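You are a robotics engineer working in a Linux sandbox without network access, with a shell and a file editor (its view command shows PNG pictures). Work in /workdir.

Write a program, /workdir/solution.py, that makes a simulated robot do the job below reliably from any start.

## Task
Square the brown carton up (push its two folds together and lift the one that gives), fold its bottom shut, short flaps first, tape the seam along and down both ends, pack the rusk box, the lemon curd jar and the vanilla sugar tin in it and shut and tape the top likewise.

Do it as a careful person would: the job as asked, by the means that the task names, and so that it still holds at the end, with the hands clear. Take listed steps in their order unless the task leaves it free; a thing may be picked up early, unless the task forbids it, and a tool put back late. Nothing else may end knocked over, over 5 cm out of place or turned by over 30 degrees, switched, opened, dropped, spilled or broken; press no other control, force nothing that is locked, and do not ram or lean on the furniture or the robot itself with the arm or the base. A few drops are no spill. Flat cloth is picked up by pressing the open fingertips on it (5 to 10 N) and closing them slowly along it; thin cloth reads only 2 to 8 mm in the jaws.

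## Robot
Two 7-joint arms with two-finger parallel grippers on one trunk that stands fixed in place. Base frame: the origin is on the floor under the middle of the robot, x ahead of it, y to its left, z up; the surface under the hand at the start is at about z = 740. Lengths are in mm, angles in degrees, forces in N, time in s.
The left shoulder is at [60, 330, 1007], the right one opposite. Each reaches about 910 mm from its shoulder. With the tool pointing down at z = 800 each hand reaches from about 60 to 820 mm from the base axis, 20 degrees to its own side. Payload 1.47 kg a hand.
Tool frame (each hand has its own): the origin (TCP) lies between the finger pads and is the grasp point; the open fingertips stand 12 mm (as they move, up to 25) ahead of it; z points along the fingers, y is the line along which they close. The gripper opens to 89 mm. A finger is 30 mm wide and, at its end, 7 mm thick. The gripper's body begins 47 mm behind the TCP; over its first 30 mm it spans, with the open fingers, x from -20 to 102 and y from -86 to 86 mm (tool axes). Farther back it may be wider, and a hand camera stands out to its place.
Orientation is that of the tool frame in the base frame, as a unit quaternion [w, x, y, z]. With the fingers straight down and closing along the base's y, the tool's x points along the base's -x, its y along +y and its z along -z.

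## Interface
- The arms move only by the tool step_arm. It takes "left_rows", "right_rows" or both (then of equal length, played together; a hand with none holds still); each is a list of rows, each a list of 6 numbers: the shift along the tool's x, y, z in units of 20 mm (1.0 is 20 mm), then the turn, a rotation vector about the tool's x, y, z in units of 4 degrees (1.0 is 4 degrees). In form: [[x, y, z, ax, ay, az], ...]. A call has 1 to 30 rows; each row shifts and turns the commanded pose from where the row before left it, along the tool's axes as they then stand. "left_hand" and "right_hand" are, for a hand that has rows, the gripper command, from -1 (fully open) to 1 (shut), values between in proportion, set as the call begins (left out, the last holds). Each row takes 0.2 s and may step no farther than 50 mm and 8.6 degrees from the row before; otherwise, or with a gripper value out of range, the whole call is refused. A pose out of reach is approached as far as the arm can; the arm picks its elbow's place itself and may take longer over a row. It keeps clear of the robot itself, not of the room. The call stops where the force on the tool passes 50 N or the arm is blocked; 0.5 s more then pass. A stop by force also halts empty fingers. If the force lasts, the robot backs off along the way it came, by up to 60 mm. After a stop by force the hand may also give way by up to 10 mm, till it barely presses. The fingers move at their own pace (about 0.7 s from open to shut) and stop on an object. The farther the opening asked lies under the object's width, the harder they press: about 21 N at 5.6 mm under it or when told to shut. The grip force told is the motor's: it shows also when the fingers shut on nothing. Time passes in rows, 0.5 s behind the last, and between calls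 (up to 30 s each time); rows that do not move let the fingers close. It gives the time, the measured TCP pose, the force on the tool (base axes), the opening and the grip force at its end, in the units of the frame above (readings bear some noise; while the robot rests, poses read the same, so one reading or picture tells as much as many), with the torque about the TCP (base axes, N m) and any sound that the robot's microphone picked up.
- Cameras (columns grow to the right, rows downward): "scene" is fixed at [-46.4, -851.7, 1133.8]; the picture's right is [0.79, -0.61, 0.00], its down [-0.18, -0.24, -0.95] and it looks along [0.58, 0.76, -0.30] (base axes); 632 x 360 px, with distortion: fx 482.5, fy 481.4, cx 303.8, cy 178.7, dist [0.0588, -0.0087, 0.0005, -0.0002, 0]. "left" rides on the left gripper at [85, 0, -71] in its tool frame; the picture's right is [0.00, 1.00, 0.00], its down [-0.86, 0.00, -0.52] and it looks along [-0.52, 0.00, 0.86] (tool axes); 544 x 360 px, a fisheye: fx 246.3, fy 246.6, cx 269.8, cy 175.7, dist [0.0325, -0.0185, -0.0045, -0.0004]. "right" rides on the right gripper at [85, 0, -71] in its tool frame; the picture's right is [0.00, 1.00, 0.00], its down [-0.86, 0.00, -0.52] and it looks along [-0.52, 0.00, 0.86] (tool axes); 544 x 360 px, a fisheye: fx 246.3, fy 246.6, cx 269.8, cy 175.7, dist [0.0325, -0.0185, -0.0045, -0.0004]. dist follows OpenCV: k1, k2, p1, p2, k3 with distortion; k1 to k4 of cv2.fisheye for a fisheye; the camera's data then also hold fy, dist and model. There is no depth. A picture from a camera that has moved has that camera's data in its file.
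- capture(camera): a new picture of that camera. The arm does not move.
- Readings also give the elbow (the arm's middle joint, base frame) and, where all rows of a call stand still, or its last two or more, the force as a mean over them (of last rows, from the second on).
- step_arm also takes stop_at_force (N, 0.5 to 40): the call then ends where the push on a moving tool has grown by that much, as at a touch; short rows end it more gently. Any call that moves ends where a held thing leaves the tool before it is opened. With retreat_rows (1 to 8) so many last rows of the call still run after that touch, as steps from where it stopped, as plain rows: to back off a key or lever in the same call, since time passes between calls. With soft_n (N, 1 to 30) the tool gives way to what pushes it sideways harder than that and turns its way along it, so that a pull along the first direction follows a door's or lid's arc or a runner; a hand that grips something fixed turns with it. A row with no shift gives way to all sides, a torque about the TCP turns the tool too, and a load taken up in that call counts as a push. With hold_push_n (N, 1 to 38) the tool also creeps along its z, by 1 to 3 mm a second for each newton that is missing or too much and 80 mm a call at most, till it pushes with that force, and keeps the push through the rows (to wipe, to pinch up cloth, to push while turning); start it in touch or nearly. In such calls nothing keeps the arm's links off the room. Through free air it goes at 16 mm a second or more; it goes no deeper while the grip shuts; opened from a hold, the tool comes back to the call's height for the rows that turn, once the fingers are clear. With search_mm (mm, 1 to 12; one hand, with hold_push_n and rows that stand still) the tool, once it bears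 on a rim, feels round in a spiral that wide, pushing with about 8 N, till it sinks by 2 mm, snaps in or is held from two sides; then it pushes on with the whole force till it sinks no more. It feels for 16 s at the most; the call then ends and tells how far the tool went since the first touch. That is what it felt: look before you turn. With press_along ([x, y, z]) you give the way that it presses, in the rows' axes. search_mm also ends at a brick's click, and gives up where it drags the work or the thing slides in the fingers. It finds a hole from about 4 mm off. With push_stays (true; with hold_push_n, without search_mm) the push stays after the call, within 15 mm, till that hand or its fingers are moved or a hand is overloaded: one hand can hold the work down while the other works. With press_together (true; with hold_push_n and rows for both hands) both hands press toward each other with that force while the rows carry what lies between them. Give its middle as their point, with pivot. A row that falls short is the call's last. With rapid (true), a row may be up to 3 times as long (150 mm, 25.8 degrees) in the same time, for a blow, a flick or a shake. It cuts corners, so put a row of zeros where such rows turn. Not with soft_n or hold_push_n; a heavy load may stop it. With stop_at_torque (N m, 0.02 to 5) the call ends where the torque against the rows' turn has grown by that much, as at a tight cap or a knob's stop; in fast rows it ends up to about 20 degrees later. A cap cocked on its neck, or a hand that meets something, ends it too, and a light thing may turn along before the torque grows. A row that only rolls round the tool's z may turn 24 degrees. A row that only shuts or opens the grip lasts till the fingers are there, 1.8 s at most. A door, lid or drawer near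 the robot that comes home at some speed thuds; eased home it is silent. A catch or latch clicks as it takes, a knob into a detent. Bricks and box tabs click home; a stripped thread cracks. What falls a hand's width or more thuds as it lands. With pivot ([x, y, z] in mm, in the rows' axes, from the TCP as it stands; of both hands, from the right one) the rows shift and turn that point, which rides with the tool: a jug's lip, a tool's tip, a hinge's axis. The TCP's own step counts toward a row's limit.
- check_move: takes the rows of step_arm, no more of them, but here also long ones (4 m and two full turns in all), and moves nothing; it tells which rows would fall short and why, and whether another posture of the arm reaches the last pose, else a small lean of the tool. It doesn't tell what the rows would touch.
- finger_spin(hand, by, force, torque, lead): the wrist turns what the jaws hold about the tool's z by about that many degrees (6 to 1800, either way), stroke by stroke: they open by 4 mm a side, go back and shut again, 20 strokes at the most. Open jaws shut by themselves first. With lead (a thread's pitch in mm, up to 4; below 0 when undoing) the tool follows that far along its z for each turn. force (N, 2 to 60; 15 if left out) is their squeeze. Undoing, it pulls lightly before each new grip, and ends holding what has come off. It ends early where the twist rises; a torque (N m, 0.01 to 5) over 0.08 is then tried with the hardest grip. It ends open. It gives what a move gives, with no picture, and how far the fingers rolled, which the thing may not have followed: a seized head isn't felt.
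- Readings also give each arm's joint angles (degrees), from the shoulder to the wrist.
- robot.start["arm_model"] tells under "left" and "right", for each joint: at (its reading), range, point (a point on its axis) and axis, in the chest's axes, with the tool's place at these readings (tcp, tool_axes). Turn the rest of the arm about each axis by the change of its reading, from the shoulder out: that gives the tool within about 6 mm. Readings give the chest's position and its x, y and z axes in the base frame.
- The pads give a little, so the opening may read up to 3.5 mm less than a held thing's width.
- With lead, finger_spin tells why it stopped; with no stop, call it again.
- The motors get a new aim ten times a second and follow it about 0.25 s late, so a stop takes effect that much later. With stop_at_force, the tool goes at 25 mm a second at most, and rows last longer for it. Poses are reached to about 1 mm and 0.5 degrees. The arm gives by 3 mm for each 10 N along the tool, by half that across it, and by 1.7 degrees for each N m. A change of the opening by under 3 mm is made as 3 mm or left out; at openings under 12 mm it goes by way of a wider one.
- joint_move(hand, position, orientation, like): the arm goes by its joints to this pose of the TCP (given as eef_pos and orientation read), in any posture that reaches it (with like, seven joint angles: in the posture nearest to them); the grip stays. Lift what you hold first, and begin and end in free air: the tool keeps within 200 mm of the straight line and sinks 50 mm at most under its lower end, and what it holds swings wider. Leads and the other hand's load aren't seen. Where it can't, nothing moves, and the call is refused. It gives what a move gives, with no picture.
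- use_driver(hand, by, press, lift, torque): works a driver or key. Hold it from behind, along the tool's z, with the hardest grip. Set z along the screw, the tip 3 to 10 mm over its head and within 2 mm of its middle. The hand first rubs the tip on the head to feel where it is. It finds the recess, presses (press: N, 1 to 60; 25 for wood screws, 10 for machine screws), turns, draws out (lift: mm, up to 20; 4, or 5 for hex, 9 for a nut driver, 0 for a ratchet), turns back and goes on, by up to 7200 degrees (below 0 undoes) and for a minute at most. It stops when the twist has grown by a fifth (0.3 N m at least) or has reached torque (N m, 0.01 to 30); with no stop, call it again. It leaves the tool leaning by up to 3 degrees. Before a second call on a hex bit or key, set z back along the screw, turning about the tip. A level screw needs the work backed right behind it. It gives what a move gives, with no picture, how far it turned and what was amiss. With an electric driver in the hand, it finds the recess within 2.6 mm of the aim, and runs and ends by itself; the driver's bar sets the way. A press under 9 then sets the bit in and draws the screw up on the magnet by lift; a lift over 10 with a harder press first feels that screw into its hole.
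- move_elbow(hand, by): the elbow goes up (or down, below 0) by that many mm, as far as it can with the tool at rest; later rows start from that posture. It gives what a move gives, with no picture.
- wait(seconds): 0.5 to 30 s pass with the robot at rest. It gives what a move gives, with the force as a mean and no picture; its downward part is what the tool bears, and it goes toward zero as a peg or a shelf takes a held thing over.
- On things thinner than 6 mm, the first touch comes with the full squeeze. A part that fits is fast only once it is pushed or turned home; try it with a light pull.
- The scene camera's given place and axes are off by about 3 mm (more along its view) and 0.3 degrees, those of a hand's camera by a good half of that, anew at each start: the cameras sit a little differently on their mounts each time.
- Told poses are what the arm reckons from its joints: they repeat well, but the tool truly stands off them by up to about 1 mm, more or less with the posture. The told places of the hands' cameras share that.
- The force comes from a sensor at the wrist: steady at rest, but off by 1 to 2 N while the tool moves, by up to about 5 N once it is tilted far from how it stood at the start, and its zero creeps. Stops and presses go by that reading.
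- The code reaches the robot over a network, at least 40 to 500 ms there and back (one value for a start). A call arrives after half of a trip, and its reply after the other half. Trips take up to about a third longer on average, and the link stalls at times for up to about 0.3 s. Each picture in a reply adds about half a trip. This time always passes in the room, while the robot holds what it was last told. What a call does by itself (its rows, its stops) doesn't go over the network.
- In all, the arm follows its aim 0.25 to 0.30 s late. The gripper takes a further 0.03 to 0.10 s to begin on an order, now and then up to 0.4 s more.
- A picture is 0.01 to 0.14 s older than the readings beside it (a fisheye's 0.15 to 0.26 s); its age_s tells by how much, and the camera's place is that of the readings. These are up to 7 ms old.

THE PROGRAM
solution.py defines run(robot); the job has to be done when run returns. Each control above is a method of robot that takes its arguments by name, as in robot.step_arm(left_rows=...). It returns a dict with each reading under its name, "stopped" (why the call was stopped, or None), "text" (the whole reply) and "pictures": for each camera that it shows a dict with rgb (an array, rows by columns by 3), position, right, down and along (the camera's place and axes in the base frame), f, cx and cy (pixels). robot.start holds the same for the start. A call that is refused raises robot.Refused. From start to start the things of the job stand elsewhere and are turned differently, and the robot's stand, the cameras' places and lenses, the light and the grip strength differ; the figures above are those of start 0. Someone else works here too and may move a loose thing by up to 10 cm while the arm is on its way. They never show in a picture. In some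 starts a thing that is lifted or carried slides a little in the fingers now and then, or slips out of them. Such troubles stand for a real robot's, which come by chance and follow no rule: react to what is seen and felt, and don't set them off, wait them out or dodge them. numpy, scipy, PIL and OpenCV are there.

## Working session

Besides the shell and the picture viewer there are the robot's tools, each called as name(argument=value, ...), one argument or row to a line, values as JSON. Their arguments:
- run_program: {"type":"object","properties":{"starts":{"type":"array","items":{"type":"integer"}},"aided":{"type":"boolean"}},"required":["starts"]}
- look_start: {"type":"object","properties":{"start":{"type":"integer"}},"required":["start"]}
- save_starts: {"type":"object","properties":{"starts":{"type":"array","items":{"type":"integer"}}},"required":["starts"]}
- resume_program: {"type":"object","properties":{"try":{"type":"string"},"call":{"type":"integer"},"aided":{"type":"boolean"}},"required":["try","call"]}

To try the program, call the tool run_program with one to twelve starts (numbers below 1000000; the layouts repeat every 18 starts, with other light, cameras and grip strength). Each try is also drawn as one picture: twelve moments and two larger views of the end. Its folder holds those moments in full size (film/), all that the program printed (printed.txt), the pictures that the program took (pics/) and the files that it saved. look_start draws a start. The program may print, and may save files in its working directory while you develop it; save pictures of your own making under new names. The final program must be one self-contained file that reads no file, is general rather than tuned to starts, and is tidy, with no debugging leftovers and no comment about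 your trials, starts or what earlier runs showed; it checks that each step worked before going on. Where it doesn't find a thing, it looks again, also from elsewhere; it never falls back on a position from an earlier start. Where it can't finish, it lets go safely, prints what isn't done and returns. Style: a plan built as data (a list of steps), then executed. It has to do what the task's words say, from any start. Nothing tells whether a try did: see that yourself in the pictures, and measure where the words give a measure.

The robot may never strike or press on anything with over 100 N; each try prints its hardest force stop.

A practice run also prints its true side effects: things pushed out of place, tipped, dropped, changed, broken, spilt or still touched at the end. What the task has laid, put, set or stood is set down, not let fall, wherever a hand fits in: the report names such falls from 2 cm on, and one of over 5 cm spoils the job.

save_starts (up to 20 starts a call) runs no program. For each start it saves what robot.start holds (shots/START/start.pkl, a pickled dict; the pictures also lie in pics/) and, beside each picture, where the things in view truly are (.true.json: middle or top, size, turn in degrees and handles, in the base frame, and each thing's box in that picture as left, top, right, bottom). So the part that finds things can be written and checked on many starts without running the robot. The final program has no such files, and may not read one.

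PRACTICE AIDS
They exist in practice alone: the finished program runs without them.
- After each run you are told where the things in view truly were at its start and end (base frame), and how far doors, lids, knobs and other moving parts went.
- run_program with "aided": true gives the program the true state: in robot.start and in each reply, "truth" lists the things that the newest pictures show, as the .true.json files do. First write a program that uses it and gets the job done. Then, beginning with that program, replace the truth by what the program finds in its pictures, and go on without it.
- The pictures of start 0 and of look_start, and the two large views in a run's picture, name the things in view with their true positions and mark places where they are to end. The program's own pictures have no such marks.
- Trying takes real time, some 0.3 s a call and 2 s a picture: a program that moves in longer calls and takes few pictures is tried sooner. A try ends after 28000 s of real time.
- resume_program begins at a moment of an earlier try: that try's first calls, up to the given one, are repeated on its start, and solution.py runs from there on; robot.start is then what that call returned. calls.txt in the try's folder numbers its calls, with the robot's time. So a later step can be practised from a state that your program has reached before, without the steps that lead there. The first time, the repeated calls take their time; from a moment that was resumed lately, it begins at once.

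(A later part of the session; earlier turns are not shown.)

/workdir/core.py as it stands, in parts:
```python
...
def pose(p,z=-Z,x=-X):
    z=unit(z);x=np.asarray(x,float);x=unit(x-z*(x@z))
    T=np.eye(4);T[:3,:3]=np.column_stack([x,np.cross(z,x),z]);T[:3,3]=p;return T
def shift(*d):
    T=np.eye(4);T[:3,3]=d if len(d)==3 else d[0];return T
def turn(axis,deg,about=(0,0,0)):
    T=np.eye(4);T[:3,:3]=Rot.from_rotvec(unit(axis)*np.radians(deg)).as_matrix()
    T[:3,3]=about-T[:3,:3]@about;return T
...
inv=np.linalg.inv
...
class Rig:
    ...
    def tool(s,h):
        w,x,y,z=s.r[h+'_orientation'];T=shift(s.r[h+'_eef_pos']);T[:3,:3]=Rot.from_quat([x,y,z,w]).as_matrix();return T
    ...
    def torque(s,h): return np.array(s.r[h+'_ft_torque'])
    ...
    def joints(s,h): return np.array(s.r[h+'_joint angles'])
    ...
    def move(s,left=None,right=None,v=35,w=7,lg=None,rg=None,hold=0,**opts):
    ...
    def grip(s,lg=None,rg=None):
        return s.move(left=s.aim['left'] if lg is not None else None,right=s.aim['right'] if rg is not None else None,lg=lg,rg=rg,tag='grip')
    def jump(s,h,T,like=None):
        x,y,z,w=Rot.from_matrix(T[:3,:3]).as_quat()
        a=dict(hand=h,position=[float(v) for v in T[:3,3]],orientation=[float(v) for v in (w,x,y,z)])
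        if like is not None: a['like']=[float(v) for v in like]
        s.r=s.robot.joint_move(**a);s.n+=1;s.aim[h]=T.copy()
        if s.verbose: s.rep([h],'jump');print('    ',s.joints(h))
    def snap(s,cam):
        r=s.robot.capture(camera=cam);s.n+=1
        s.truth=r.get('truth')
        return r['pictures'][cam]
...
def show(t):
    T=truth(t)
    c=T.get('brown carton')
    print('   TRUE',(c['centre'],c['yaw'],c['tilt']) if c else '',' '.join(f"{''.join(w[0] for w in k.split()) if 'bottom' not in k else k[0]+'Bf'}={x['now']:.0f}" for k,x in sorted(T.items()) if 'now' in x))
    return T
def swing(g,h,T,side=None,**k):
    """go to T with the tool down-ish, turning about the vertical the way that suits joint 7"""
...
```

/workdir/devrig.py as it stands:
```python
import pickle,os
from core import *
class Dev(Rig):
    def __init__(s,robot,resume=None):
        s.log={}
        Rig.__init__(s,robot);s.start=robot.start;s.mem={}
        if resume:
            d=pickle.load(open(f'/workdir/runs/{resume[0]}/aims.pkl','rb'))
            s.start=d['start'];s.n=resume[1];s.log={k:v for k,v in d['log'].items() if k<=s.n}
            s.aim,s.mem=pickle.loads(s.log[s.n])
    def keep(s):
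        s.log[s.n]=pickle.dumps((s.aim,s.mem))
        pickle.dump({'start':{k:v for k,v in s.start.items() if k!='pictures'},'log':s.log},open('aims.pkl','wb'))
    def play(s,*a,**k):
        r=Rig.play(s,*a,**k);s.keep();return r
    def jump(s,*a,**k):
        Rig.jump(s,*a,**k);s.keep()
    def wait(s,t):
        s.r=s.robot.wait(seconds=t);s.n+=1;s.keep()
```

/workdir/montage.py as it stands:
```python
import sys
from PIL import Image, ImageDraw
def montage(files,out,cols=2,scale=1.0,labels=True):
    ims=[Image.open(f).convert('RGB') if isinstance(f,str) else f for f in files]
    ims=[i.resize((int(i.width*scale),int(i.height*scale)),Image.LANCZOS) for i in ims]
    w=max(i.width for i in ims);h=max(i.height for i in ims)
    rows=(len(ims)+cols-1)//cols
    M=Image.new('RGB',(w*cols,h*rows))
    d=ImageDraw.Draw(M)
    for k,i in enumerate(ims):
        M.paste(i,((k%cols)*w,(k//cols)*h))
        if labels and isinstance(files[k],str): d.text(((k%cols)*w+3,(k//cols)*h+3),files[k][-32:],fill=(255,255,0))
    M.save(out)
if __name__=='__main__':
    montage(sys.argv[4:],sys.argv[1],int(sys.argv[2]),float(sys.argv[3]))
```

resume_program(
  try="021_start3",
  call=51,
  aided=true,
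)

```text
start 3: the program ran to its end; ended at 143 s after 20 calls; force stops 0; side effects: none; picture: runs/022_start3/film.png
truly, at the start (base frame, mm): brown carton middle [421.0, -54.0, 742.0], turned -94.0 degrees; rusk box middle [457.0, 310.0, 770.0], turned -50.0 degrees; brown carton inside top [376.0, -51.0, 818.0], turned -94.0 degrees; lemon curd jar middle [379.0, 264.0, 772.0], turned -53.0 degrees; vanilla sugar tin middle [319.0, 193.0, 770.0], turned -53.0 degrees; brown carton back wall middle [411.0, -204.0, 751.0], turned to 178.0 degrees (shut 90.0, open 0.0); brown carton back top flap middle [499.0, -209.0, 751.0], turned to 0.0 degrees (shut 90.0, open 0.0); brown carton front top flap middle [509.0, -60.0, 742.0], turned to 0.0 degrees (shut 90.0, open 0.0); brown carton left wall middle [423.0, -19.0, 748.0], turned to 2.0 degrees (shut 90.0, open 0.0); brown carton left top flap middle [508.0, -25.0, 748.0], turned to 0.0 degrees (shut 90.0, open 0.0); brown carton back bottom flap middle [322.0, -198.0, 751.0], turned to 0.0 degrees (shut 90.0, open 0.0); gift board middle [385.0, 256.0, 745.0], turned -53.0 degrees; brown carton front bottom flap middle [332.0, -48.0, 742.0], turned to 0.0 degrees (shut 90.0, open 0.0); brown carton left bottom flap middle [338.0, -13.0, 748.0], turned to 0.0 degrees (shut 90.0, open 0.0); red tape gun middle [416.0, -454.0, 769.0], turned 15.0 degrees; carton leaflet middle [736.0, 146.0, 873.0], turned -97.0 degrees
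truly, at the end (base frame, mm): brown carton middle [368.0, -159.0, 866.0], turned -60.0 degrees; rusk box middle [457.0, 310.0, 770.0], turned -50.0 degrees; brown carton inside top [434.0, -121.0, 911.0], turned -60.0 degrees; lemon curd jar middle [379.0, 264.0, 772.0], turned -53.0 degrees; vanilla sugar tin middle [319.0, 193.0, 770.0], turned -53.0 degrees; brown carton left bottom flap middle [397.0, -56.0, 928.0], turned to 66.5 degrees (shut 90.0, open 0.0); brown carton right bottom flap middle [472.0, -187.0, 923.0], turned to 75.6 degrees (shut 90.0, open 0.0); brown carton back bottom flap middle [502.0, -85.0, 955.0], turned to 0.0 degrees (shut 90.0, open 0.0); brown carton front bottom flap middle [368.0, -159.0, 955.0], turned to 0.2 degrees (shut 90.0, open 0.0); brown carton right wall middle [490.0, -219.0, 866.0], turned to 89.2 degrees (shut 90.0, open 0.0); brown carton left wall middle [380.0, -25.0, 866.0], turned to 89.2 degrees (shut 90.0, open 0.0); brown carton back wall middle [502.0, -85.0, 866.0], turned to 90.8 degrees (shut 90.0, open 0.0); brown carton right top flap middle [490.0, -220.0, 782.0], turned to -0.0 degrees (shut 90.0, open 0.0); brown carton left top flap middle [380.0, -25.0, 782.0], turned to 0.0 degrees (shut 90.0, open 0.0); brown carton back top flap middle [502.0, -85.0, 778.0], turned to 0.9 degrees (shut 90.0, open 0.0); brown carton front top flap middle [368.0, -159.0, 778.0], turned to 0.4 degrees (shut 90.0, open 0.0)
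truly, parts that move: brown carton back wall turns from 90 (shut) to 0 (open) degrees: 178 at the start, 45 to 178 on the way, 90.8 at the end; brown carton back top flap turns from 90 (shut) to 0 (open) degrees: 0 at the start, 0 to 1.4 on the way, 0.9 at the end; brown carton front top flap turns from 90 (shut) to 0 (open) degrees: 0 at the start, 0 to 0.4 on the way, 0.4 at the end; brown carton left wall turns from 90 (shut) to 0 (open) degrees: 2 at the start, 2 to 135 on the way, 89.2 at the end; brown carton left top flap turns from 90 (shut) to 0 (open) degrees: 0 at the start, 0 to 0 on the way, 0 at the end; brown carton back bottom flap turns from 90 (shut) to 0 (open) degrees: 0 at the start, 0 to 0 on the way, 0 at the end; brown carton front bottom flap turns from 90 (shut) to 0 (open) degrees: 0 at the start, 0 to 0.2 on the way, 0.2 at the end; brown carton left bottom flap turns from 90 (shut) to 0 (open) degrees: 0 at the start, 0 to 122.6 on the way, 66.5 at the end
#52 t116.2  l:[336.8, 45.5, 1031.0] F[-0.8, 0.5, -0.4] w0.0 r:[538.4, -306.4, 1030.4] F[-0.6, -0.7, -0.8] w0.0  
#53 t122.5  l:[363.6, 6.0, 1057.0] F[-0.7, 0.3, -0.4] w0.0 r:[518.4, -264.0, 1056.5] F[0.1, -0.3, 0.2] w0.0  
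[ -3.2 -25.5  40.4 124.6  25.2  62.4 147.1] [ 132.2   -3.5 -129.2   99.4   10.6   85.4   61.6]
#54 t124.3  l:[369.6, -4.3, 987.7] F[-0.8, 0.0, 0.0] w0.0 r:[511.8, -253.7, 986.1] F[0.2, -0.4, 0.2] w0.0  
   TRUE ([374.0, -169.0, 866.0], -60.0, 90) bBf=0 btf=1 bw=90 fBf=0 ftf=0 lBf=0 ltf=0 lw=90 rBf=-0 rtf=-0 rw=90
#56 t126.7  l:[389.9, -38.4, 987.9] F[-2.7, 3.6, 0.2] w0.0 r:[492.9, -221.2, 986.5] F[2.1, -4.5, 0.2] w0.0  
30   TRUE ([370.0, -163.0, 867.0], -60.0, 90) bBf=0 btf=1 bw=91 fBf=0 ftf=0 lBf=32 ltf=0 lw=89 rBf=25 rtf=-0 rw=89
#58 t128.9  l:[404.2, -63.0, 969.2] F[-0.8, 2.6, 1.4] w0.0 r:[479.8, -196.9, 968.2] F[1.8, -3.9, 2.0] w0.0  
60   TRUE ([368.0, -159.0, 866.0], -60.0, 90) bBf=0 btf=1 bw=91 fBf=0 ftf=0 lBf=62 ltf=0 lw=89 rBf=54
#60 t131.2  l:[409.0, -72.5, 944.5] F[-1.7, 1.9, 3.2] w0.0 r:[474.8, -186.6, 945.1] F[0.1, -2.5, 6.5] w0.0  
90   TRUE ([368.0, -159.0, 866.0], -60.0, 90) bBf=0 btf=1 bw=91 fBf=0 ftf=0 lBf=87 ltf=0 lw=89 rBf=84
#62 t133.1  l:[409.3, -74.3, 932.2] F[-1.0, 0.9, 3.1] w0.0 r:[473.4, -185.1, 930.8] F[0.4, -1.1, 5.7] w0.0  
110   TRUE ([368.0, -159.0, 866.0], -60.0, 90) bBf=0 btf=1 bw=91 fBf=0 ftf=0 lBf=102 ltf=0 lw=89 rBf=111
#64 t134.9  l:[408.7, -72.2, 920.6] F[-0.7, 0.2, 3.6] w0.0 r:[474.0, -185.5, 919.3] F[-0.2, 0.3, 4.8] w0.0  
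125   TRUE ([368.0, -159.0, 866.0], -60.0, 90) bBf=0 btf=1 bw=91 fBf=0 ftf=0 lBf=114 ltf=0 lw=89 rBf=128
#66 t136.5  l:[407.6, -70.7, 913.2] F[0.1, -0.7, 3.0] w0.0 r:[475.2, -187.8, 911.1] F[-0.4, 1.4, 4.1] w0.0  
135   TRUE ([368.0, -159.0, 866.0], -60.0, 90) bBf=0 btf=1 bw=91 fBf=0 ftf=0 lBf=123 ltf=0 lw=89 rBf=140
#68 t139.4  l:[408.1, -70.8, 950.3] F[-0.9, -0.1, 0.0] w0.0 r:[473.9, -188.6, 948.5] F[0.1, -0.3, 0.1] w0.0  
80   TRUE ([368.0, -159.0, 866.0], -60.0, 90) bBf=0 btf=1 bw=91 fBf=0 ftf=0 lBf=80 ltf=0 lw=89 rBf=77
#70 t142.3  l:[392.7, -43.2, 1069.7] F[-0.3, 0.3, -0.5] w0.0 r:[488.4, -213.8, 1067.8] F[0.1, -0.4, 0.1] w0.0  
free   TRUE ([368.0, -159.0, 866.0], -60.0, 90) bBf=0 btf=1 bw=91 fBf=0 ftf=0 lBf=66 ltf=0 lw=89 rBf=76
```

```bash
cd /workdir
cat > solution.py <<'E'
import sys,time; sys.path.insert(0,'/workdir')
from devrig import *
def run(robot):
    g=Dev(robot,('022_start3',70))
    def st(tag='',cam='scene'):
        g.snap(cam);print(tag,end='');return show(g.truth)
    F=shift(434.5,-121.5,740+126)@turn(Z,-60);g.mem['F']=F
    u,v=F[:3,0],F[:3,1];tl=24.6
    def fold(out,hinge,th,lean,r=52,off=0):
        out=np.array(out,float);a=np.radians(th);b=np.radians(lean)
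        t=Z*np.cos(a)-out*np.sin(a);n=out*np.cos(a)+Z*np.sin(a)
        z=-Z*np.cos(b)-out*np.sin(b);T=pose([0,0,0],z,out)
        T[:3,3]=np.array(hinge)+r*t+n*(3.3+off+15*abs(T[:3,0]@n))-tl*z
        return F@T
    S=lambda sg,th,off=0:fold(sg*Y,[0,sg*75,50],th,30,50,off)
    up=shift(0,0,70)
    g.move(left=swing(g,'left',up@S(1,0,40)));g.move(right=swing(g,'right',up@S(-1,0,40)));print(g.joints('left'),g.joints('right'))
    g.move(left=S(1,0,8),right=S(-1,0,8),v=15);st()
    a=0
    for b in (30,60,85,97,35):
        ts=np.linspace(a,b,int(abs(b-a)/7)+2)[1:];a=b
        g.move(left=[S(1,t) for t in ts],right=[S(-1,t) for t in ts],v=8,hold=1);st(b)
    g.move(left=shift(40*v+100*Z)@g.aim['left'],right=shift(-40*v+100*Z)@g.aim['right'],v=15);T=st('free')
    G=shift(420,-412,769.5)@turn(Z,10)@shift(141.5,-50.5,0)
    a=np.radians(47)
    H=pose([-196,33,0],[np.sin(a),0,-np.cos(a)],X)
    g.mem['G']=G
    g.move(right=swing(g,'right',shift(0,0,260)@G@pose([-120,0,0],-Z,X)),rg=40)
    g.move(right=shift(0,0,120)@G@H);print(g.joints('right'))
    g.move(right=shift(0,0,15)@G@H,v=15)
    g.move(right=shift(0,0,-8)@G@H,v=2,stop_at_force=4);print(g.torque('right'),g.joints('right'))
    g.grip(rg=0)
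    H=inv(G)@g.tool('right');g.mem['H']=H;print(H.round(2))
    g.move(right=shift(0,0,60)@G@H,v=8)
    g.move(right=shift(0,-40,250)@G@H,v=20);st()
E
```

```text
(no output)
```

resume_program(
  try="022_start3",
  call=70,
  aided=true,
)

```text
start 3: the program ran to its end; ended at 185 s after 24 calls; force stops 4, the hardest at 63 N; side effects: tape gun is still touched; picture: runs/023_start3/film.png
truly, at the start (base frame, mm): brown carton middle [421.0, -54.0, 742.0], turned -94.0 degrees; rusk box middle [457.0, 310.0, 770.0], turned -50.0 degrees; brown carton inside top [376.0, -51.0, 818.0], turned -94.0 degrees; lemon curd jar middle [379.0, 264.0, 772.0], turned -53.0 degrees; vanilla sugar tin middle [319.0, 193.0, 770.0], turned -53.0 degrees; brown carton back wall middle [411.0, -204.0, 751.0], turned to 178.0 degrees (shut 90.0, open 0.0); brown carton back top flap middle [499.0, -209.0, 751.0], turned to 0.0 degrees (shut 90.0, open 0.0); brown carton front top flap middle [509.0, -60.0, 742.0], turned to 0.0 degrees (shut 90.0, open 0.0); brown carton left wall middle [423.0, -19.0, 748.0], turned to 2.0 degrees (shut 90.0, open 0.0); brown carton left top flap middle [508.0, -25.0, 748.0], turned to 0.0 degrees (shut 90.0, open 0.0); brown carton back bottom flap middle [322.0, -198.0, 751.0], turned to 0.0 degrees (shut 90.0, open 0.0); gift board middle [385.0, 256.0, 745.0], turned -53.0 degrees; brown carton front bottom flap middle [332.0, -48.0, 742.0], turned to 0.0 degrees (shut 90.0, open 0.0); brown carton left bottom flap middle [338.0, -13.0, 748.0], turned to 0.0 degrees (shut 90.0, open 0.0); red tape gun middle [416.0, -454.0, 769.0], turned 15.0 degrees; carton leaflet middle [736.0, 146.0, 873.0], turned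 -97.0 degrees
truly, at the end (base frame, mm): brown carton middle [394.0, -145.0, 866.0], turned -58.0 degrees; rusk box middle [457.0, 310.0, 770.0], turned -50.0 degrees; brown carton inside top [458.0, -104.0, 911.0], turned -58.0 degrees; lemon curd jar middle [379.0, 264.0, 772.0], turned -53.0 degrees; vanilla sugar tin middle [319.0, 193.0, 770.0], turned -53.0 degrees; red tape gun middle [418.0, -455.0, 992.0], turned 10.0 degrees; brown carton back bottom flap middle [525.0, -68.0, 955.0], turned to 1.4 degrees (shut 90.0, open 0.0); brown carton left bottom flap middle [418.0, -42.0, 929.0], turned to 66.3 degrees (shut 90.0, open 0.0); brown carton right bottom flap middle [501.0, -169.0, 923.0], turned to 75.2 degrees (shut 90.0, open 0.0); brown carton back wall middle [526.0, -67.0, 866.0], turned to 92.0 degrees (shut 90.0, open 0.0); brown carton front bottom flap middle [394.0, -145.0, 955.0], turned to 1.5 degrees (shut 90.0, open 0.0); brown carton left wall middle [400.0, -12.0, 866.0], turned to 88.0 degrees (shut 90.0, open 0.0); brown carton right wall middle [520.0, -201.0, 866.0], turned to 88.0 degrees (shut 90.0, open 0.0); brown carton back top flap middle [525.0, -68.0, 778.0], turned to 1.3 degrees (shut 90.0, open 0.0); brown carton left top flap middle [400.0, -12.0, 782.0], turned to 0.0 degrees (shut 90.0, open 0.0); brown carton right top flap middle [519.0, -201.0, 782.0], turned to -0.0 degrees (shut 90.0, open 0.0)
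truly, parts that move: brown carton back wall turns from 90 (shut) to 0 (open) degrees: 178 at the start, 90.2 to 178 on the way, 92 at the end; brown carton back top flap turns from 90 (shut) to 0 (open) degrees: 0 at the start, 0 to 2.8 on the way, 1.3 at the end; brown carton front top flap turns from 90 (shut) to 0 (open) degrees: 0 at the start, -2.7 to 0.4 on the way, -0.1 at the end; brown carton left wall turns from 90 (shut) to 0 (open) degrees: 2 at the start, 2 to 89.8 on the way, 88 at the end; brown carton left top flap turns from 90 (shut) to 0 (open) degrees: 0 at the start, 0 to 0 on the way, 0 at the end; brown carton back bottom flap turns from 90 (shut) to 0 (open) degrees: 0 at the start, 0 to 7.4 on the way, 1.4 at the end; brown carton front bottom flap turns from 90 (shut) to 0 (open) degrees: 0 at the start, 0 to 7 on the way, 1.5 at the end; brown carton left bottom flap turns from 90 (shut) to 0 (open) degrees: 0 at the start, 0 to 122.6 on the way, 66.3 at the end
f=3 bw=90 fBf=7 ftf=-3 lBf=67 ltf=0 lw=90 rBf=76 rtf=-0 rw=90
#77 t155.6  l:[527.7, -61.9, 989.1] F[2.0, 2.5, 0.5] w0.0 r:[364.9, -165.7, 987.1] F[-1.5, -1.2, 0.2] w0.0 stopped in row 2 (right hand): the force on the tool passed its limit  
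60   TRUE ([382.0, -153.0, 866.0], -59.0, 90) bBf=7 btf=1 bw=90 fBf=6 ftf=-1 lBf=67 ltf=0 lw=90 rBf=76 rtf=-0 rw=90
#79 t157.8  l:[533.1, -56.9, 989.5] F[2.2, 1.8, 0.4] w0.0 r:[371.4, -162.4, 986.2] F[-3.1, -3.1, 0.7] w0.0 stopped in row 6 (right hand): the force on the tool passed its limit  
85   TRUE ([388.0, -150.0, 867.0], -58.0, 90) bBf=7 btf=2 bw=90 fBf=6 ftf=-1 lBf=67 ltf=0 lw=90 rBf=76 rtf=-0 rw=90
#81 t160.0  l:[537.0, -54.2, 989.5] F[2.4, 2.0, -0.3] w0.0 r:[376.2, -160.7, 984.7] F[-2.3, -2.3, 0.5] w0.0 stopped in row 6 (right hand): the force on the tool passed its limit  
97   TRUE ([393.0, -148.0, 866.0], -58.0, 90) bBf=7 btf=2 bw=90 fBf=6 ftf=-1 lBf=67 ltf=0 lw=90 rBf=76 rtf=-0 rw=90
#83 t162.3  l:[538.9, -52.7, 989.7] F[2.1, 2.7, 1.4] w0.0 r:[378.8, -160.2, 984.2] F[-1.9, -2.4, 0.1] w0.0 stopped in row 6 (right hand): the force on the tool passed its limit  
35   TRUE ([396.0, -147.0, 867.0], -58.0, 90) bBf=7 btf=2 bw=90 fBf=7 ftf=-1 lBf=68 ltf=0 lw=90 rBf=76 rtf=-0 rw=90
#85 t164.8  l:[565.1, -37.1, 1068.9] F[-0.4, 0.6, -0.7] w0.0 r:[348.4, -177.3, 1070.7] F[0.5, -0.3, -0.1] w0.0  
   SHORT left 22.9 0.2 [ 20.8  56.5  30.4  18.7  -0.3 112.5  75.2]
   SHORT right 14.4 0.3 [ 136.2   81.4 -146.1  148.6   60.7   88.4  128.5]
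free   TRUE ([394.0, -145.0, 866.0], -58.0, 90) bBf=1 btf=1 bw=92 fBf=2 ftf=-0 lBf=66 ltf=0 lw=88 rBf=75 rtf=-0 rw=88
#87 t170.8  r:[451.3, -458.3, 1030.0] F[0.5, 0.2, 0.3] w40.0  
#88 t173.1  r:[370.0, -439.0, 890.1] F[0.6, 0.3, 0.2] w40.0  
[ 134.1   40.8 -161.2  174.3   89.2   37.9 -110.6]
#89 t175.2  r:[369.6, -439.3, 785.1] F[0.2, 0.0, 0.0] w40.0  
#90 t178.2  r:[369.1, -440.2, 768.0] F[0.8, -0.1, 2.4] w40.0 stopped in row 12 (right hand): the force on the tool changed by as mu 
[-0.02  0.28  0.02] [ 112.3    1.7 -143.9  166.4  125.4   37.2 -162.7]
#91 t179.6 grip r:[369.3, -439.7, 768.4] F[-1.1, 0.6, 4.3] w22.0  
[[   0.69    0.      0.73 -196.24]
 [   0.     -1.      0.     32.02]
 [   0.73    0.     -0.69   -1.1 ]
 [   0.      0.      0.      1.  ]]
#92 t181.9  r:[369.0, -438.9, 827.9] F[0.3, 0.4, -3.7] w22.0  
#93 t184.8  r:[367.0, -481.2, 1018.1] F[0.3, 0.4, -4.2] w22.0  
   TRUE ([394.0, -145.0, 866.0], -58.0, 90) bBf=1 btf=1 bw=92 fBf=2 lBf=66 ltf=0 lw=88 rBf=75 rtf=-0 rw=88
```

```bash
cd /workdir; head -12 runs/023_start3/printed.txt; python montage.py tmp/m.png 3 1.0 $(ls runs/023_start3/pics/[01]*scene.png | tail -8 | head -6)
```

```text
#71 t146.1  l:[545.7, -45.4, 1058.6] F[-0.5, 0.2, -0.4] w0.0  
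   SHORT left 13.9 6.7 [ 18.1  57.4  44.3  22.7  -8.8 113.4  80.7]
#72 t149.8  r:[311.3, -194.0, 1056.3] F[0.4, -0.4, -0.1] w0.0  
[ 18.   57.3  44.2  22.8  -8.8 113.4  80.8] [ 141.4   86.4 -151.1  154.    55.    90.9  128.6]
#73 t151.7  l:[531.4, -65.5, 987.2] F[-0.9, 0.7, -0.1] w0.0 r:[338.5, -178.4, 985.9] F[0.2, -0.5, 0.5] w0.0  
   TRUE ([368.0, -159.0, 866.0], -60.0, 90) bBf=0 btf=1 bw=91 fBf=0 ftf=0 lBf=66 ltf=0 lw=89 rBf=76 rtf=-0 rw=89
#75 t154.2  l:[524.7, -63.6, 988.6] F[35.7, 21.6, 0.9] w0.0 r:[363.7, -166.3, 986.9] F[-38.3, -21.7, 10.9] w0.0  
30   TRUE ([379.0, -155.0, 866.0], -59.0, 90) bBf=7 btf=3 bw=90 fBf=7 ftf=-3 lBf=67 ltf=0 lw=90 rBf=76 rtf=-0 rw=90
#77 t155.6  l:[527.7, -61.9, 989.1] F[2.0, 2.5, 0.5] w0.0 r:[364.9, -165.7, 987.1] F[-1.5, -1.2, 0.2] w0.0 stopped in row 2 (right hand): the force on the tool passed its limit  
60   TRUE ([382.0, -153.0, 866.0], -59.0, 90) bBf=7 btf=1 bw=90 fBf=6 ftf=-1 lBf=67 ltf=0 lw=90 rBf=76 rtf=-0 rw=90
#79 t157.8  l:[533.1, -56.9, 989.5] F[2.2, 1.8, 0.4] w0.0 r:[371.4, -162.4, 986.2] F[-3.1, -3.1, 0.7] w0.0 stopped in row 6 (right hand): the force on the tool passed its limit  
85   TRUE ([388.0, -150.0, 867.0], -58.0, 90) bBf=7 btf=2 bw=90 fBf=6 ftf=-1 lBf=67 ltf=0 lw=90 rBf=76 rtf=-0 rw=90
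```

View /workdir/tmp/m.png

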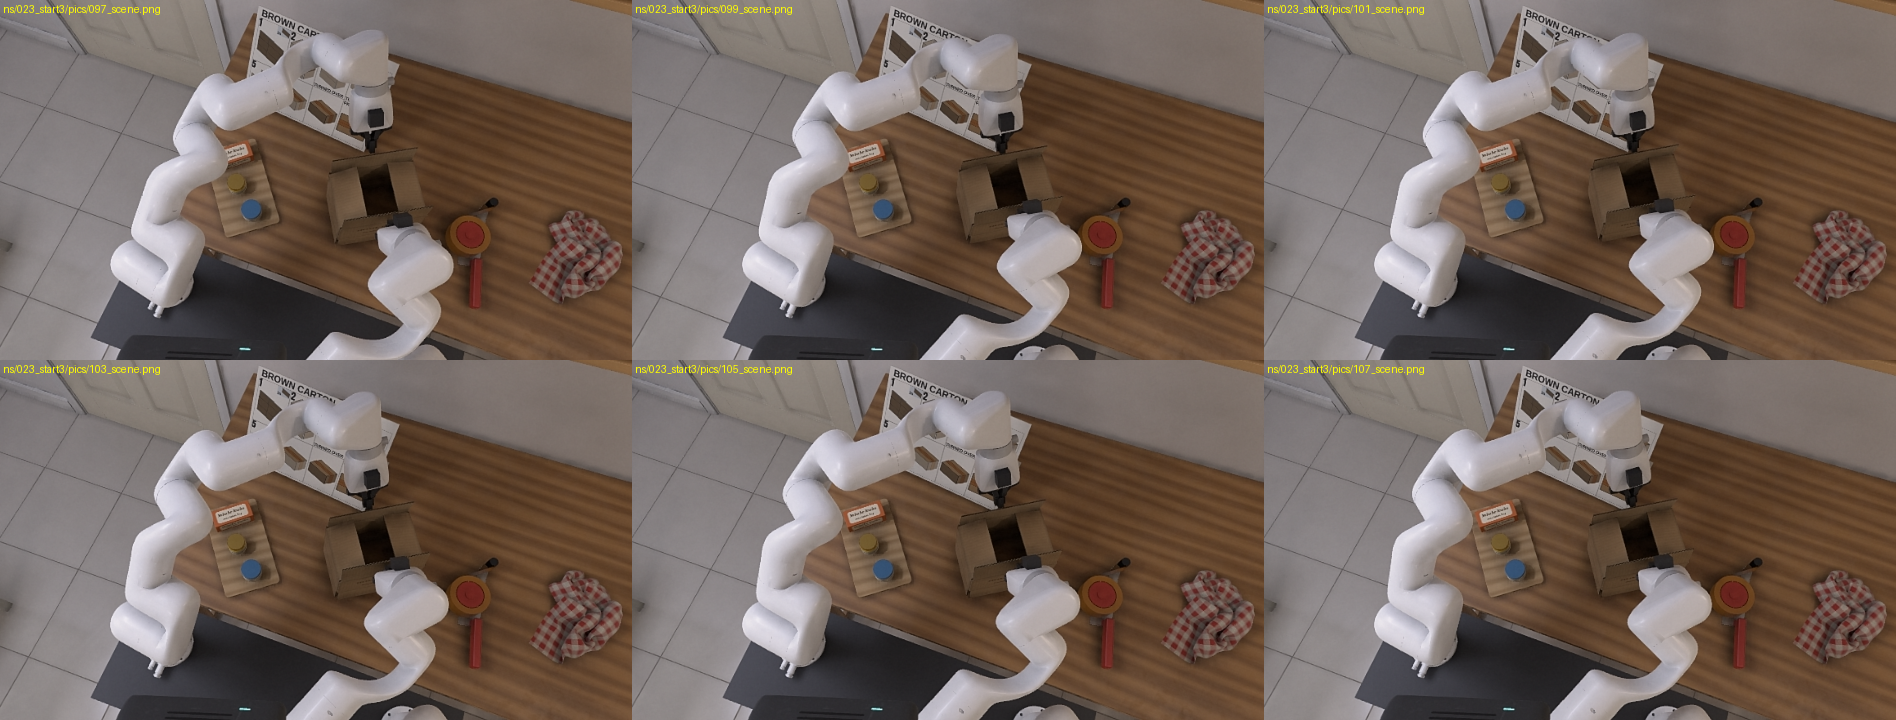

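```bash
cd /workdir
cat > solution.py <<'E'
import sys,time; sys.path.insert(0,'/workdir')
from devrig import *
TIP=np.array([[a*x,b*y,z] for x,y,z in((15,6,24.6),(8,12.5,17)) for a in(1,-1) for b in(1,-1)])
def run(robot):
    g=Dev(robot,('022_start3',70))
    def st(tag='',cam='scene'):
        g.snap(cam);print(tag,end='');return show(g.truth)
    F=shift(434.5,-121.5,740+126)@turn(Z,-60);g.mem['F']=F
    u,v=F[:3,0],F[:3,1];tl=24.6
    def fold(side,out,hinge,th,lean,r,off=0):
        out=np.array(out,float);a=np.radians(th);b=np.radians(lean)
        t=Z*np.cos(a)-out*np.sin(a);n=out*np.cos(a)+Z*np.sin(a)
        z=-Z*np.cos(b)-side*X*np.sin(b);T=pose([0,0,0],z,side*X)
        P=TIP@T[:3,:3].T-tl*z
        T[:3,3]=np.array(hinge)+r*t+n*(3.3+off-(P@n).min())-tl*z
        return F@T
    S=lambda sg,th,off=0:fold(sg,sg*X,[sg*110,0,45],th,np.interp(th,[110,150],[15,6]),np.interp(th,[110,165],[52,42]),off)
    g.move(left=S(-1,70,8),right=S(1,70,8),v=20)
    a=70
    for b in (120,145,160,170,178,85):
        ts=np.linspace(a,b,int(abs(b-a)/7)+2)[1:];a=b
        g.move(left=[S(-1,t) for t in ts],right=[S(1,t) for t in ts],v=8,hold=1);st(b)
    g.move(left=shift(-30*u+120*Z)@g.aim['left'],right=shift(30*u+120*Z)@g.aim['right'],v=15);st('free')
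    g.wait(20);st()
E
```

```text
(no output)
```

resume_program(
  try="022_start3",
  call=70,
  aided=true,
)

```text
start 3: the program ran to its end; ended at 183 s after 17 calls; force stops 0; side effects: none; picture: runs/024_start3/film.png
truly, at the start (base frame, mm): brown carton middle [421.0, -54.0, 742.0], turned -94.0 degrees; rusk box middle [457.0, 310.0, 770.0], turned -50.0 degrees; brown carton inside top [376.0, -51.0, 818.0], turned -94.0 degrees; lemon curd jar middle [379.0, 264.0, 772.0], turned -53.0 degrees; vanilla sugar tin middle [319.0, 193.0, 770.0], turned -53.0 degrees; brown carton back wall middle [411.0, -204.0, 751.0], turned to 178.0 degrees (shut 90.0, open 0.0); brown carton back top flap middle [499.0, -209.0, 751.0], turned to 0.0 degrees (shut 90.0, open 0.0); brown carton front top flap middle [509.0, -60.0, 742.0], turned to 0.0 degrees (shut 90.0, open 0.0); brown carton left wall middle [423.0, -19.0, 748.0], turned to 2.0 degrees (shut 90.0, open 0.0); brown carton left top flap middle [508.0, -25.0, 748.0], turned to 0.0 degrees (shut 90.0, open 0.0); brown carton back bottom flap middle [322.0, -198.0, 751.0], turned to 0.0 degrees (shut 90.0, open 0.0); gift board middle [385.0, 256.0, 745.0], turned -53.0 degrees; brown carton front bottom flap middle [332.0, -48.0, 742.0], turned to 0.0 degrees (shut 90.0, open 0.0); brown carton left bottom flap middle [338.0, -13.0, 748.0], turned to 0.0 degrees (shut 90.0, open 0.0); red tape gun middle [416.0, -454.0, 769.0], turned 15.0 degrees; carton leaflet middle [736.0, 146.0, 873.0], turned -97.0 degrees
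truly, at the end (base frame, mm): brown carton middle [367.0, -157.0, 866.0], turned -60.0 degrees; rusk box middle [457.0, 310.0, 770.0], turned -50.0 degrees; brown carton inside top [434.0, -119.0, 911.0], turned -60.0 degrees; lemon curd jar middle [379.0, 264.0, 772.0], turned -53.0 degrees; vanilla sugar tin middle [319.0, 193.0, 770.0], turned -53.0 degrees; brown carton right bottom flap middle [473.0, -185.0, 907.0], turned to 98.9 degrees (shut 90.0, open 0.0); brown carton left bottom flap middle [398.0, -57.0, 908.0], turned to 97.8 degrees (shut 90.0, open 0.0); brown carton back bottom flap middle [503.0, -85.0, 955.0], turned to 0.0 degrees (shut 90.0, open 0.0); brown carton front bottom flap middle [368.0, -157.0, 955.0], turned to 0.2 degrees (shut 90.0, open 0.0); brown carton right wall middle [490.0, -218.0, 866.0], turned to 88.5 degrees (shut 90.0, open 0.0); brown carton left wall middle [380.0, -24.0, 866.0], turned to 88.5 degrees (shut 90.0, open 0.0); brown carton back wall middle [503.0, -85.0, 866.0], turned to 91.5 degrees (shut 90.0, open 0.0); brown carton right top flap middle [490.0, -218.0, 782.0], turned to -0.0 degrees (shut 90.0, open 0.0); brown carton left top flap middle [380.0, -24.0, 782.0], turned to 0.0 degrees (shut 90.0, open 0.0); brown carton back top flap middle [502.0, -85.0, 778.0], turned to 0.8 degrees (shut 90.0, open 0.0); brown carton front top flap middle [368.0, -157.0, 778.0], turned to 0.5 degrees (shut 90.0, open 0.0)
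truly, parts that move: brown carton back wall turns from 90 (shut) to 0 (open) degrees: 178 at the start, 90.8 to 178 on the way, 91.5 at the end; brown carton back top flap turns from 90 (shut) to 0 (open) degrees: 0 at the start, 0 to 1 on the way, 0.8 at the end; brown carton front top flap turns from 90 (shut) to 0 (open) degrees: 0 at the start, 0 to 0.5 on the way, 0.5 at the end; brown carton left wall turns from 90 (shut) to 0 (open) degrees: 2 at the start, 2 to 89.2 on the way, 88.5 at the end; brown carton left top flap turns from 90 (shut) to 0 (open) degrees: 0 at the start, 0 to 0 on the way, 0 at the end; brown carton back bottom flap turns from 90 (shut) to 0 (open) degrees: 0 at the start, 0 to 0 on the way, 0 at the end; brown carton front bottom flap turns from 90 (shut) to 0 (open) degrees: 0 at the start, 0 to 0.2 on the way, 0.2 at the end; brown carton left bottom flap turns from 90 (shut) to 0 (open) degrees: 0 at the start, 0 to 172 on the way, 97.8 at the end
#71 t144.5  l:[399.0, -56.8, 965.6] F[-0.6, 0.0, -0.3] w0.0 r:[471.3, -184.7, 963.7] F[0.0, -0.2, 0.0] w0.0  
#72 t147.2  l:[403.5, -64.0, 924.3] F[-0.4, -0.6, 3.4] w0.0 r:[468.0, -178.4, 921.8] F[-1.7, 0.7, 2.1] w0.0  
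120   TRUE ([368.0, -159.0, 866.0], -60.0, 90) bBf=0 btf=1 bw=91 fBf=0 ftf=0 lBf=116 ltf=0 lw=89 rBf=118 rtf=-0 rw=89
#74 t149.3  l:[399.8, -57.4, 910.1] F[1.7, -2.6, 1.2] w0.0 r:[472.0, -185.7, 907.4] F[-1.5, 2.2, 2.7] w0.0  
145   TRUE ([367.0, -159.0, 866.0], -60.0, 90) bBf=0 btf=1 bw=91 fBf=0 ftf=0 lBf=140 ltf=0 lw=89 rBf=142 rtf=-0 rw=89
#76 t151.1  l:[396.4, -51.4, 904.6] F[0.9, -2.8, 2.8] w0.0 r:[476.4, -192.0, 901.8] F[-1.5, 1.4, 3.2] w0.0  
160   TRUE ([368.0, -159.0, 866.0], -60.0, 90) bBf=0 btf=1 bw=91 fBf=0 ftf=0 lBf=154 ltf=0 lw=89 rBf=156 rtf=-0 rw=89
#78 t152.8  l:[393.1, -45.9, 900.3] F[0.4, -2.3, 2.5] w0.0 r:[479.3, -197.4, 897.1] F[-0.3, 2.0, 2.1] w0.0  
170   TRUE ([368.0, -159.0, 866.0], -60.0, 90) bBf=0 btf=1 bw=91 fBf=0 ftf=0 lBf=164 ltf=0 lw=89 rBf=166 rtf=-0 rw=89
#80 t154.4  l:[390.0, -41.6, 896.4] F[1.4, -3.5, 2.2] w0.0 r:[481.7, -201.5, 894.4] F[-1.7, 2.5, 2.3] w0.0  
178   TRUE ([368.0, -159.0, 866.0], -60.0, 90) bBf=0 btf=1 bw=91 fBf=0 ftf=0 lBf=172 ltf=0 lw=89 rBf=172 rtf=-0 rw=89
#82 t158.6  l:[403.1, -63.4, 947.2] F[-0.5, 0.2, -0.4] w0.0 r:[467.7, -178.0, 944.8] F[0.2, -0.5, -0.1] w0.0  
85   TRUE ([367.0, -157.0, 866.0], -60.0, 90) bBf=0 btf=1 bw=92 fBf=0 ftf=0 lBf=98 ltf=0 lw=88 rBf=99 rtf=-0 rw=88
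#84 t161.6  l:[387.5, -36.3, 1065.9] F[-0.6, -0.1, -0.5] w0.0 r:[482.6, -204.6, 1064.5] F[0.5, -0.3, 0.1] w0.0  
free   TRUE ([367.0, -157.0, 866.0], -60.0, 90) bBf=0 btf=1 bw=92 fBf=0 ftf=0 lBf=98 ltf=0 lw=88 rBf=99 rtf=-0 rw=88
   TRUE ([367.0, -157.0, 866.0], -60.0, 90) bBf=0 btf=1 bw=92 fBf=0 ftf=0 lBf=98 ltf=0 lw=88 rBf=99 rtf=-0 rw=88
```

```bash
cd /workdir
cp solution.py tmp/s024.py
python - <<'E'
s=open('/workdir/tmp/s024.py').read()
i=s.index("    a=70")
s=s[:i]+'''    for w in (10,30):
        g.move(left=[S(-1,t) for t in range(80,125,7)],right=[S(1,t) for t in range(80,125,7)],v=8,hold=2);st('peak')
        g.wait(w);g.rep(HANDS)
        g.move(left=[S(-1,t) for t in range(115,55,-7)],right=[S(1,t) for t in range(115,55,-7)],v=8,hold=2);st('rest')
'''
open('/workdir/solution.py','w').write(s)
E
```

```text
(no output)
```

resume_program(
  try="022_start3",
  call=70,
  aided=true,
)

```text
start 3: the program ran to its end; ended at 200 s after 11 calls; force stops 0; side effects: none; picture: runs/025_start3/film.png
truly, at the start (base frame, mm): brown carton middle [421.0, -54.0, 742.0], turned -94.0 degrees; rusk box middle [457.0, 310.0, 770.0], turned -50.0 degrees; brown carton inside top [376.0, -51.0, 818.0], turned -94.0 degrees; lemon curd jar middle [379.0, 264.0, 772.0], turned -53.0 degrees; vanilla sugar tin middle [319.0, 193.0, 770.0], turned -53.0 degrees; brown carton back wall middle [411.0, -204.0, 751.0], turned to 178.0 degrees (shut 90.0, open 0.0); brown carton back top flap middle [499.0, -209.0, 751.0], turned to 0.0 degrees (shut 90.0, open 0.0); brown carton front top flap middle [509.0, -60.0, 742.0], turned to 0.0 degrees (shut 90.0, open 0.0); brown carton left wall middle [423.0, -19.0, 748.0], turned to 2.0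 degrees (shut 90.0, open 0.0); brown carton left top flap middle [508.0, -25.0, 748.0], turned to 0.0 degrees (shut 90.0, open 0.0); brown carton back bottom flap middle [322.0, -198.0, 751.0], turned to 0.0 degrees (shut 90.0, open 0.0); gift board middle [385.0, 256.0, 745.0], turned -53.0 degrees; brown carton front bottom flap middle [332.0, -48.0, 742.0], turned to 0.0 degrees (shut 90.0, open 0.0); brown carton left bottom flap middle [338.0, -13.0, 748.0], turned to 0.0 degrees (shut 90.0, open 0.0); red tape gun middle [416.0, -454.0, 769.0], turned 15.0 degrees; carton leaflet middle [736.0, 146.0, 873.0], turned -97.0 degrees
truly, at the end (base frame, mm): brown carton middle [368.0, -160.0, 866.0], turned -60.0 degrees; rusk box middle [457.0, 310.0, 770.0], turned -50.0 degrees; brown carton inside top [434.0, -122.0, 911.0], turned -60.0 degrees; vanilla sugar tin middle [319.0, 193.0, 770.0], turned -53.0 degrees; brown carton left bottom flap middle [397.0, -57.0, 927.0], turned to 69.6 degrees (shut 90.0, open 0.0); brown carton right bottom flap middle [473.0, -188.0, 923.0], turned to 75.6 degrees (shut 90.0, open 0.0); brown carton back bottom flap middle [503.0, -86.0, 955.0], turned to 0.0 degrees (shut 90.0, open 0.0); brown carton right wall middle [490.0, -220.0, 866.0], turned to 88.9 degrees (shut 90.0, open 0.0); brown carton left wall middle [380.0, -25.0, 866.0], turned to 88.9 degrees (shut 90.0, open 0.0); brown carton front bottom flap middle [368.0, -160.0, 955.0], turned to 0.2 degrees (shut 90.0, open 0.0); brown carton back wall middle [503.0, -86.0, 866.0], turned to 91.1 degrees (shut 90.0, open 0.0); brown carton right top flap middle [490.0, -220.0, 782.0], turned to -0.0 degrees (shut 90.0, open 0.0); brown carton left top flap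 middle [380.0, -25.0, 782.0], turned to 0.0 degrees (shut 90.0, open 0.0); brown carton back top flap middle [502.0, -86.0, 778.0], turned to 0.9 degrees (shut 90.0, open 0.0); brown carton front top flap middle [368.0, -159.0, 778.0], turned to 0.5 degrees (shut 90.0, open 0.0); red tape gun middle [420.0, -412.0, 769.0], turned 10.0 degrees
truly, parts that move: brown carton back wall turns from 90 (shut) to 0 (open) degrees: 178 at the start, 90.8 to 178 on the way, 91.1 at the end; brown carton back top flap turns from 90 (shut) to 0 (open) degrees: 0 at the start, 0 to 0.9 on the way, 0.9 at the end; brown carton front top flap turns from 90 (shut) to 0 (open) degrees: 0 at the start, 0 to 0.6 on the way, 0.5 at the end; brown carton left wall turns from 90 (shut) to 0 (open) degrees: 2 at the start, 2 to 89.2 on the way, 88.9 at the end; brown carton left top flap turns from 90 (shut) to 0 (open) degrees: 0 at the start, 0 to 0 on the way, 0 at the end; brown carton back bottom flap turns from 90 (shut) to 0 (open) degrees: 0 at the start, 0 to 0 on the way, 0 at the end; brown carton front bottom flap turns from 90 (shut) to 0 (open) degrees: 0 at the start, 0 to 0.2 on the way, 0.2 at the end; brown carton left bottom flap turns from 90 (shut) to 0 (open) degrees: 0 at the start, 0 to 118.4 on the way, 69.6 at the end
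#71 t144.5  l:[399.0, -56.8, 965.6] F[-0.6, 0.0, -0.3] w0.0 r:[471.3, -184.7, 963.7] F[0.0, -0.2, 0.0] w0.0  
#72 t147.4  l:[403.2, -63.5, 923.1] F[-0.2, -0.5, 3.2] w0.0 r:[468.7, -179.0, 920.3] F[0.3, -0.3, 2.8] w0.0  
peak   TRUE ([367.0, -159.0, 866.0], -60.0, 90) bBf=0 btf=1 bw=91 fBf=0 ftf=0 lBf=118 ltf=0 lw=89 rBf=121 rtf=-0 rw=89
#74 t158.4  l:[403.2, -63.5, 923.0] F[-0.3, -0.5, 3.1] w0.0 r:[468.7, -179.0, 920.3] F[0.3, 0.1, 2.5] w0.0  
#75 t161.8  l:[397.9, -53.7, 968.5] F[-0.5, 0.1, -0.7] w0.0 r:[473.8, -187.8, 967.6] F[0.2, -0.6, 0.1] w0.0  
rest   TRUE ([367.0, -159.0, 866.0], -60.0, 90) bBf=0 btf=1 bw=91 fBf=0 ftf=0 lBf=69 ltf=0 lw=89 rBf=76 rtf=-0 rw=89
#77 t165.1  l:[403.0, -63.2, 923.0] F[0.2, -1.4, 2.7] w0.0 r:[468.5, -179.0, 920.0] F[-0.5, 1.7, 2.1] w0.0  
peak   TRUE ([367.0, -160.0, 866.0], -60.0, 90) bBf=0 btf=1 bw=91 fBf=0 ftf=1 lBf=118 ltf=0 lw=89 rBf=121 rtf=-0 rw=89
#79 t196.1  l:[403.0, -63.3, 923.0] F[0.2, -1.5, 2.7] w0.0 r:[468.5, -179.2, 920.0] F[-0.5, 2.1, 1.8] w0.0  
#80 t199.5  l:[397.1, -53.2, 969.2] F[-0.4, 0.1, -0.5] w0.0 r:[473.6, -188.0, 967.5] F[0.2, -0.3, 0.0] w0.0  
rest   TRUE ([368.0, -160.0, 866.0], -60.0, 90) bBf=0 btf=1 bw=91 fBf=0 ftf=0 lBf=70 ltf=0 lw=89 rBf=76 rtf=-0 rw=89
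```

```bash
cd /workdir
python - <<'E'
s=open('/workdir/tmp/s024.py').read()
s=s.replace("('022_start3',70)","('024_start3',84)").replace("434.5,-121.5","435,-121")
i=s.index("    S=lambda")
s=s[:i]+'''    S=lambda sg,th,off=0:fold(sg,-sg*Y,[sg*30,-sg*75,50],th,25,np.interp(th,[0,45],[58,52]),off)
    up=shift(0,0,70)
    g.move(left=up@S(-1,0,20),right=up@S(1,0,20));print(g.joints('left'),g.joints('right'))
    g.move(left=S(-1,0,12),right=S(1,0,12),v=15);st()
    a=0
    for b in (30,60,85,97,40):
        ts=np.linspace(a,b,int(abs(b-a)/7)+2)[1:];a=b
        if not g.move(left=[S(-1,t) for t in ts],right=[S(1,t) for t in ts],v=8,hold=1): return
        st(b)
    g.move(left=shift(-60*u+100*Z)@g.aim['left'],right=shift(60*u+100*Z)@g.aim['right'],v=15);T=st('free')
    G=shift(420,-412,769.5)@turn(Z,10)@shift(141.5,-50.5,0)
    a=np.radians(47)
    H=pose([-196,33,0],[np.sin(a),0,-np.cos(a)],X)
    g.mem['G']=G
    g.jump('right',shift(0,0,200)@G@H,[19,-40,-70,165,-6,10,-71]);g.grip(rg=40)
    g.move(right=shift(0,0,15)@G@H,v=25)
    g.move(right=shift(0,0,-8)@G@H,v=2,stop_at_force=4);print(g.torque('right'),g.joints('right'))
    g.grip(rg=0)
    H=inv(G)@g.tool('right');g.mem['H']=H;print(H.round(2))
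    g.move(right=shift(0,0,60)@G@H,v=8)
    g.move(right=shift(40,-60,250)@G@H,v=20);st()
'''
open('/workdir/solution.py','w').write(s)
E
```

```text
(no output)
```

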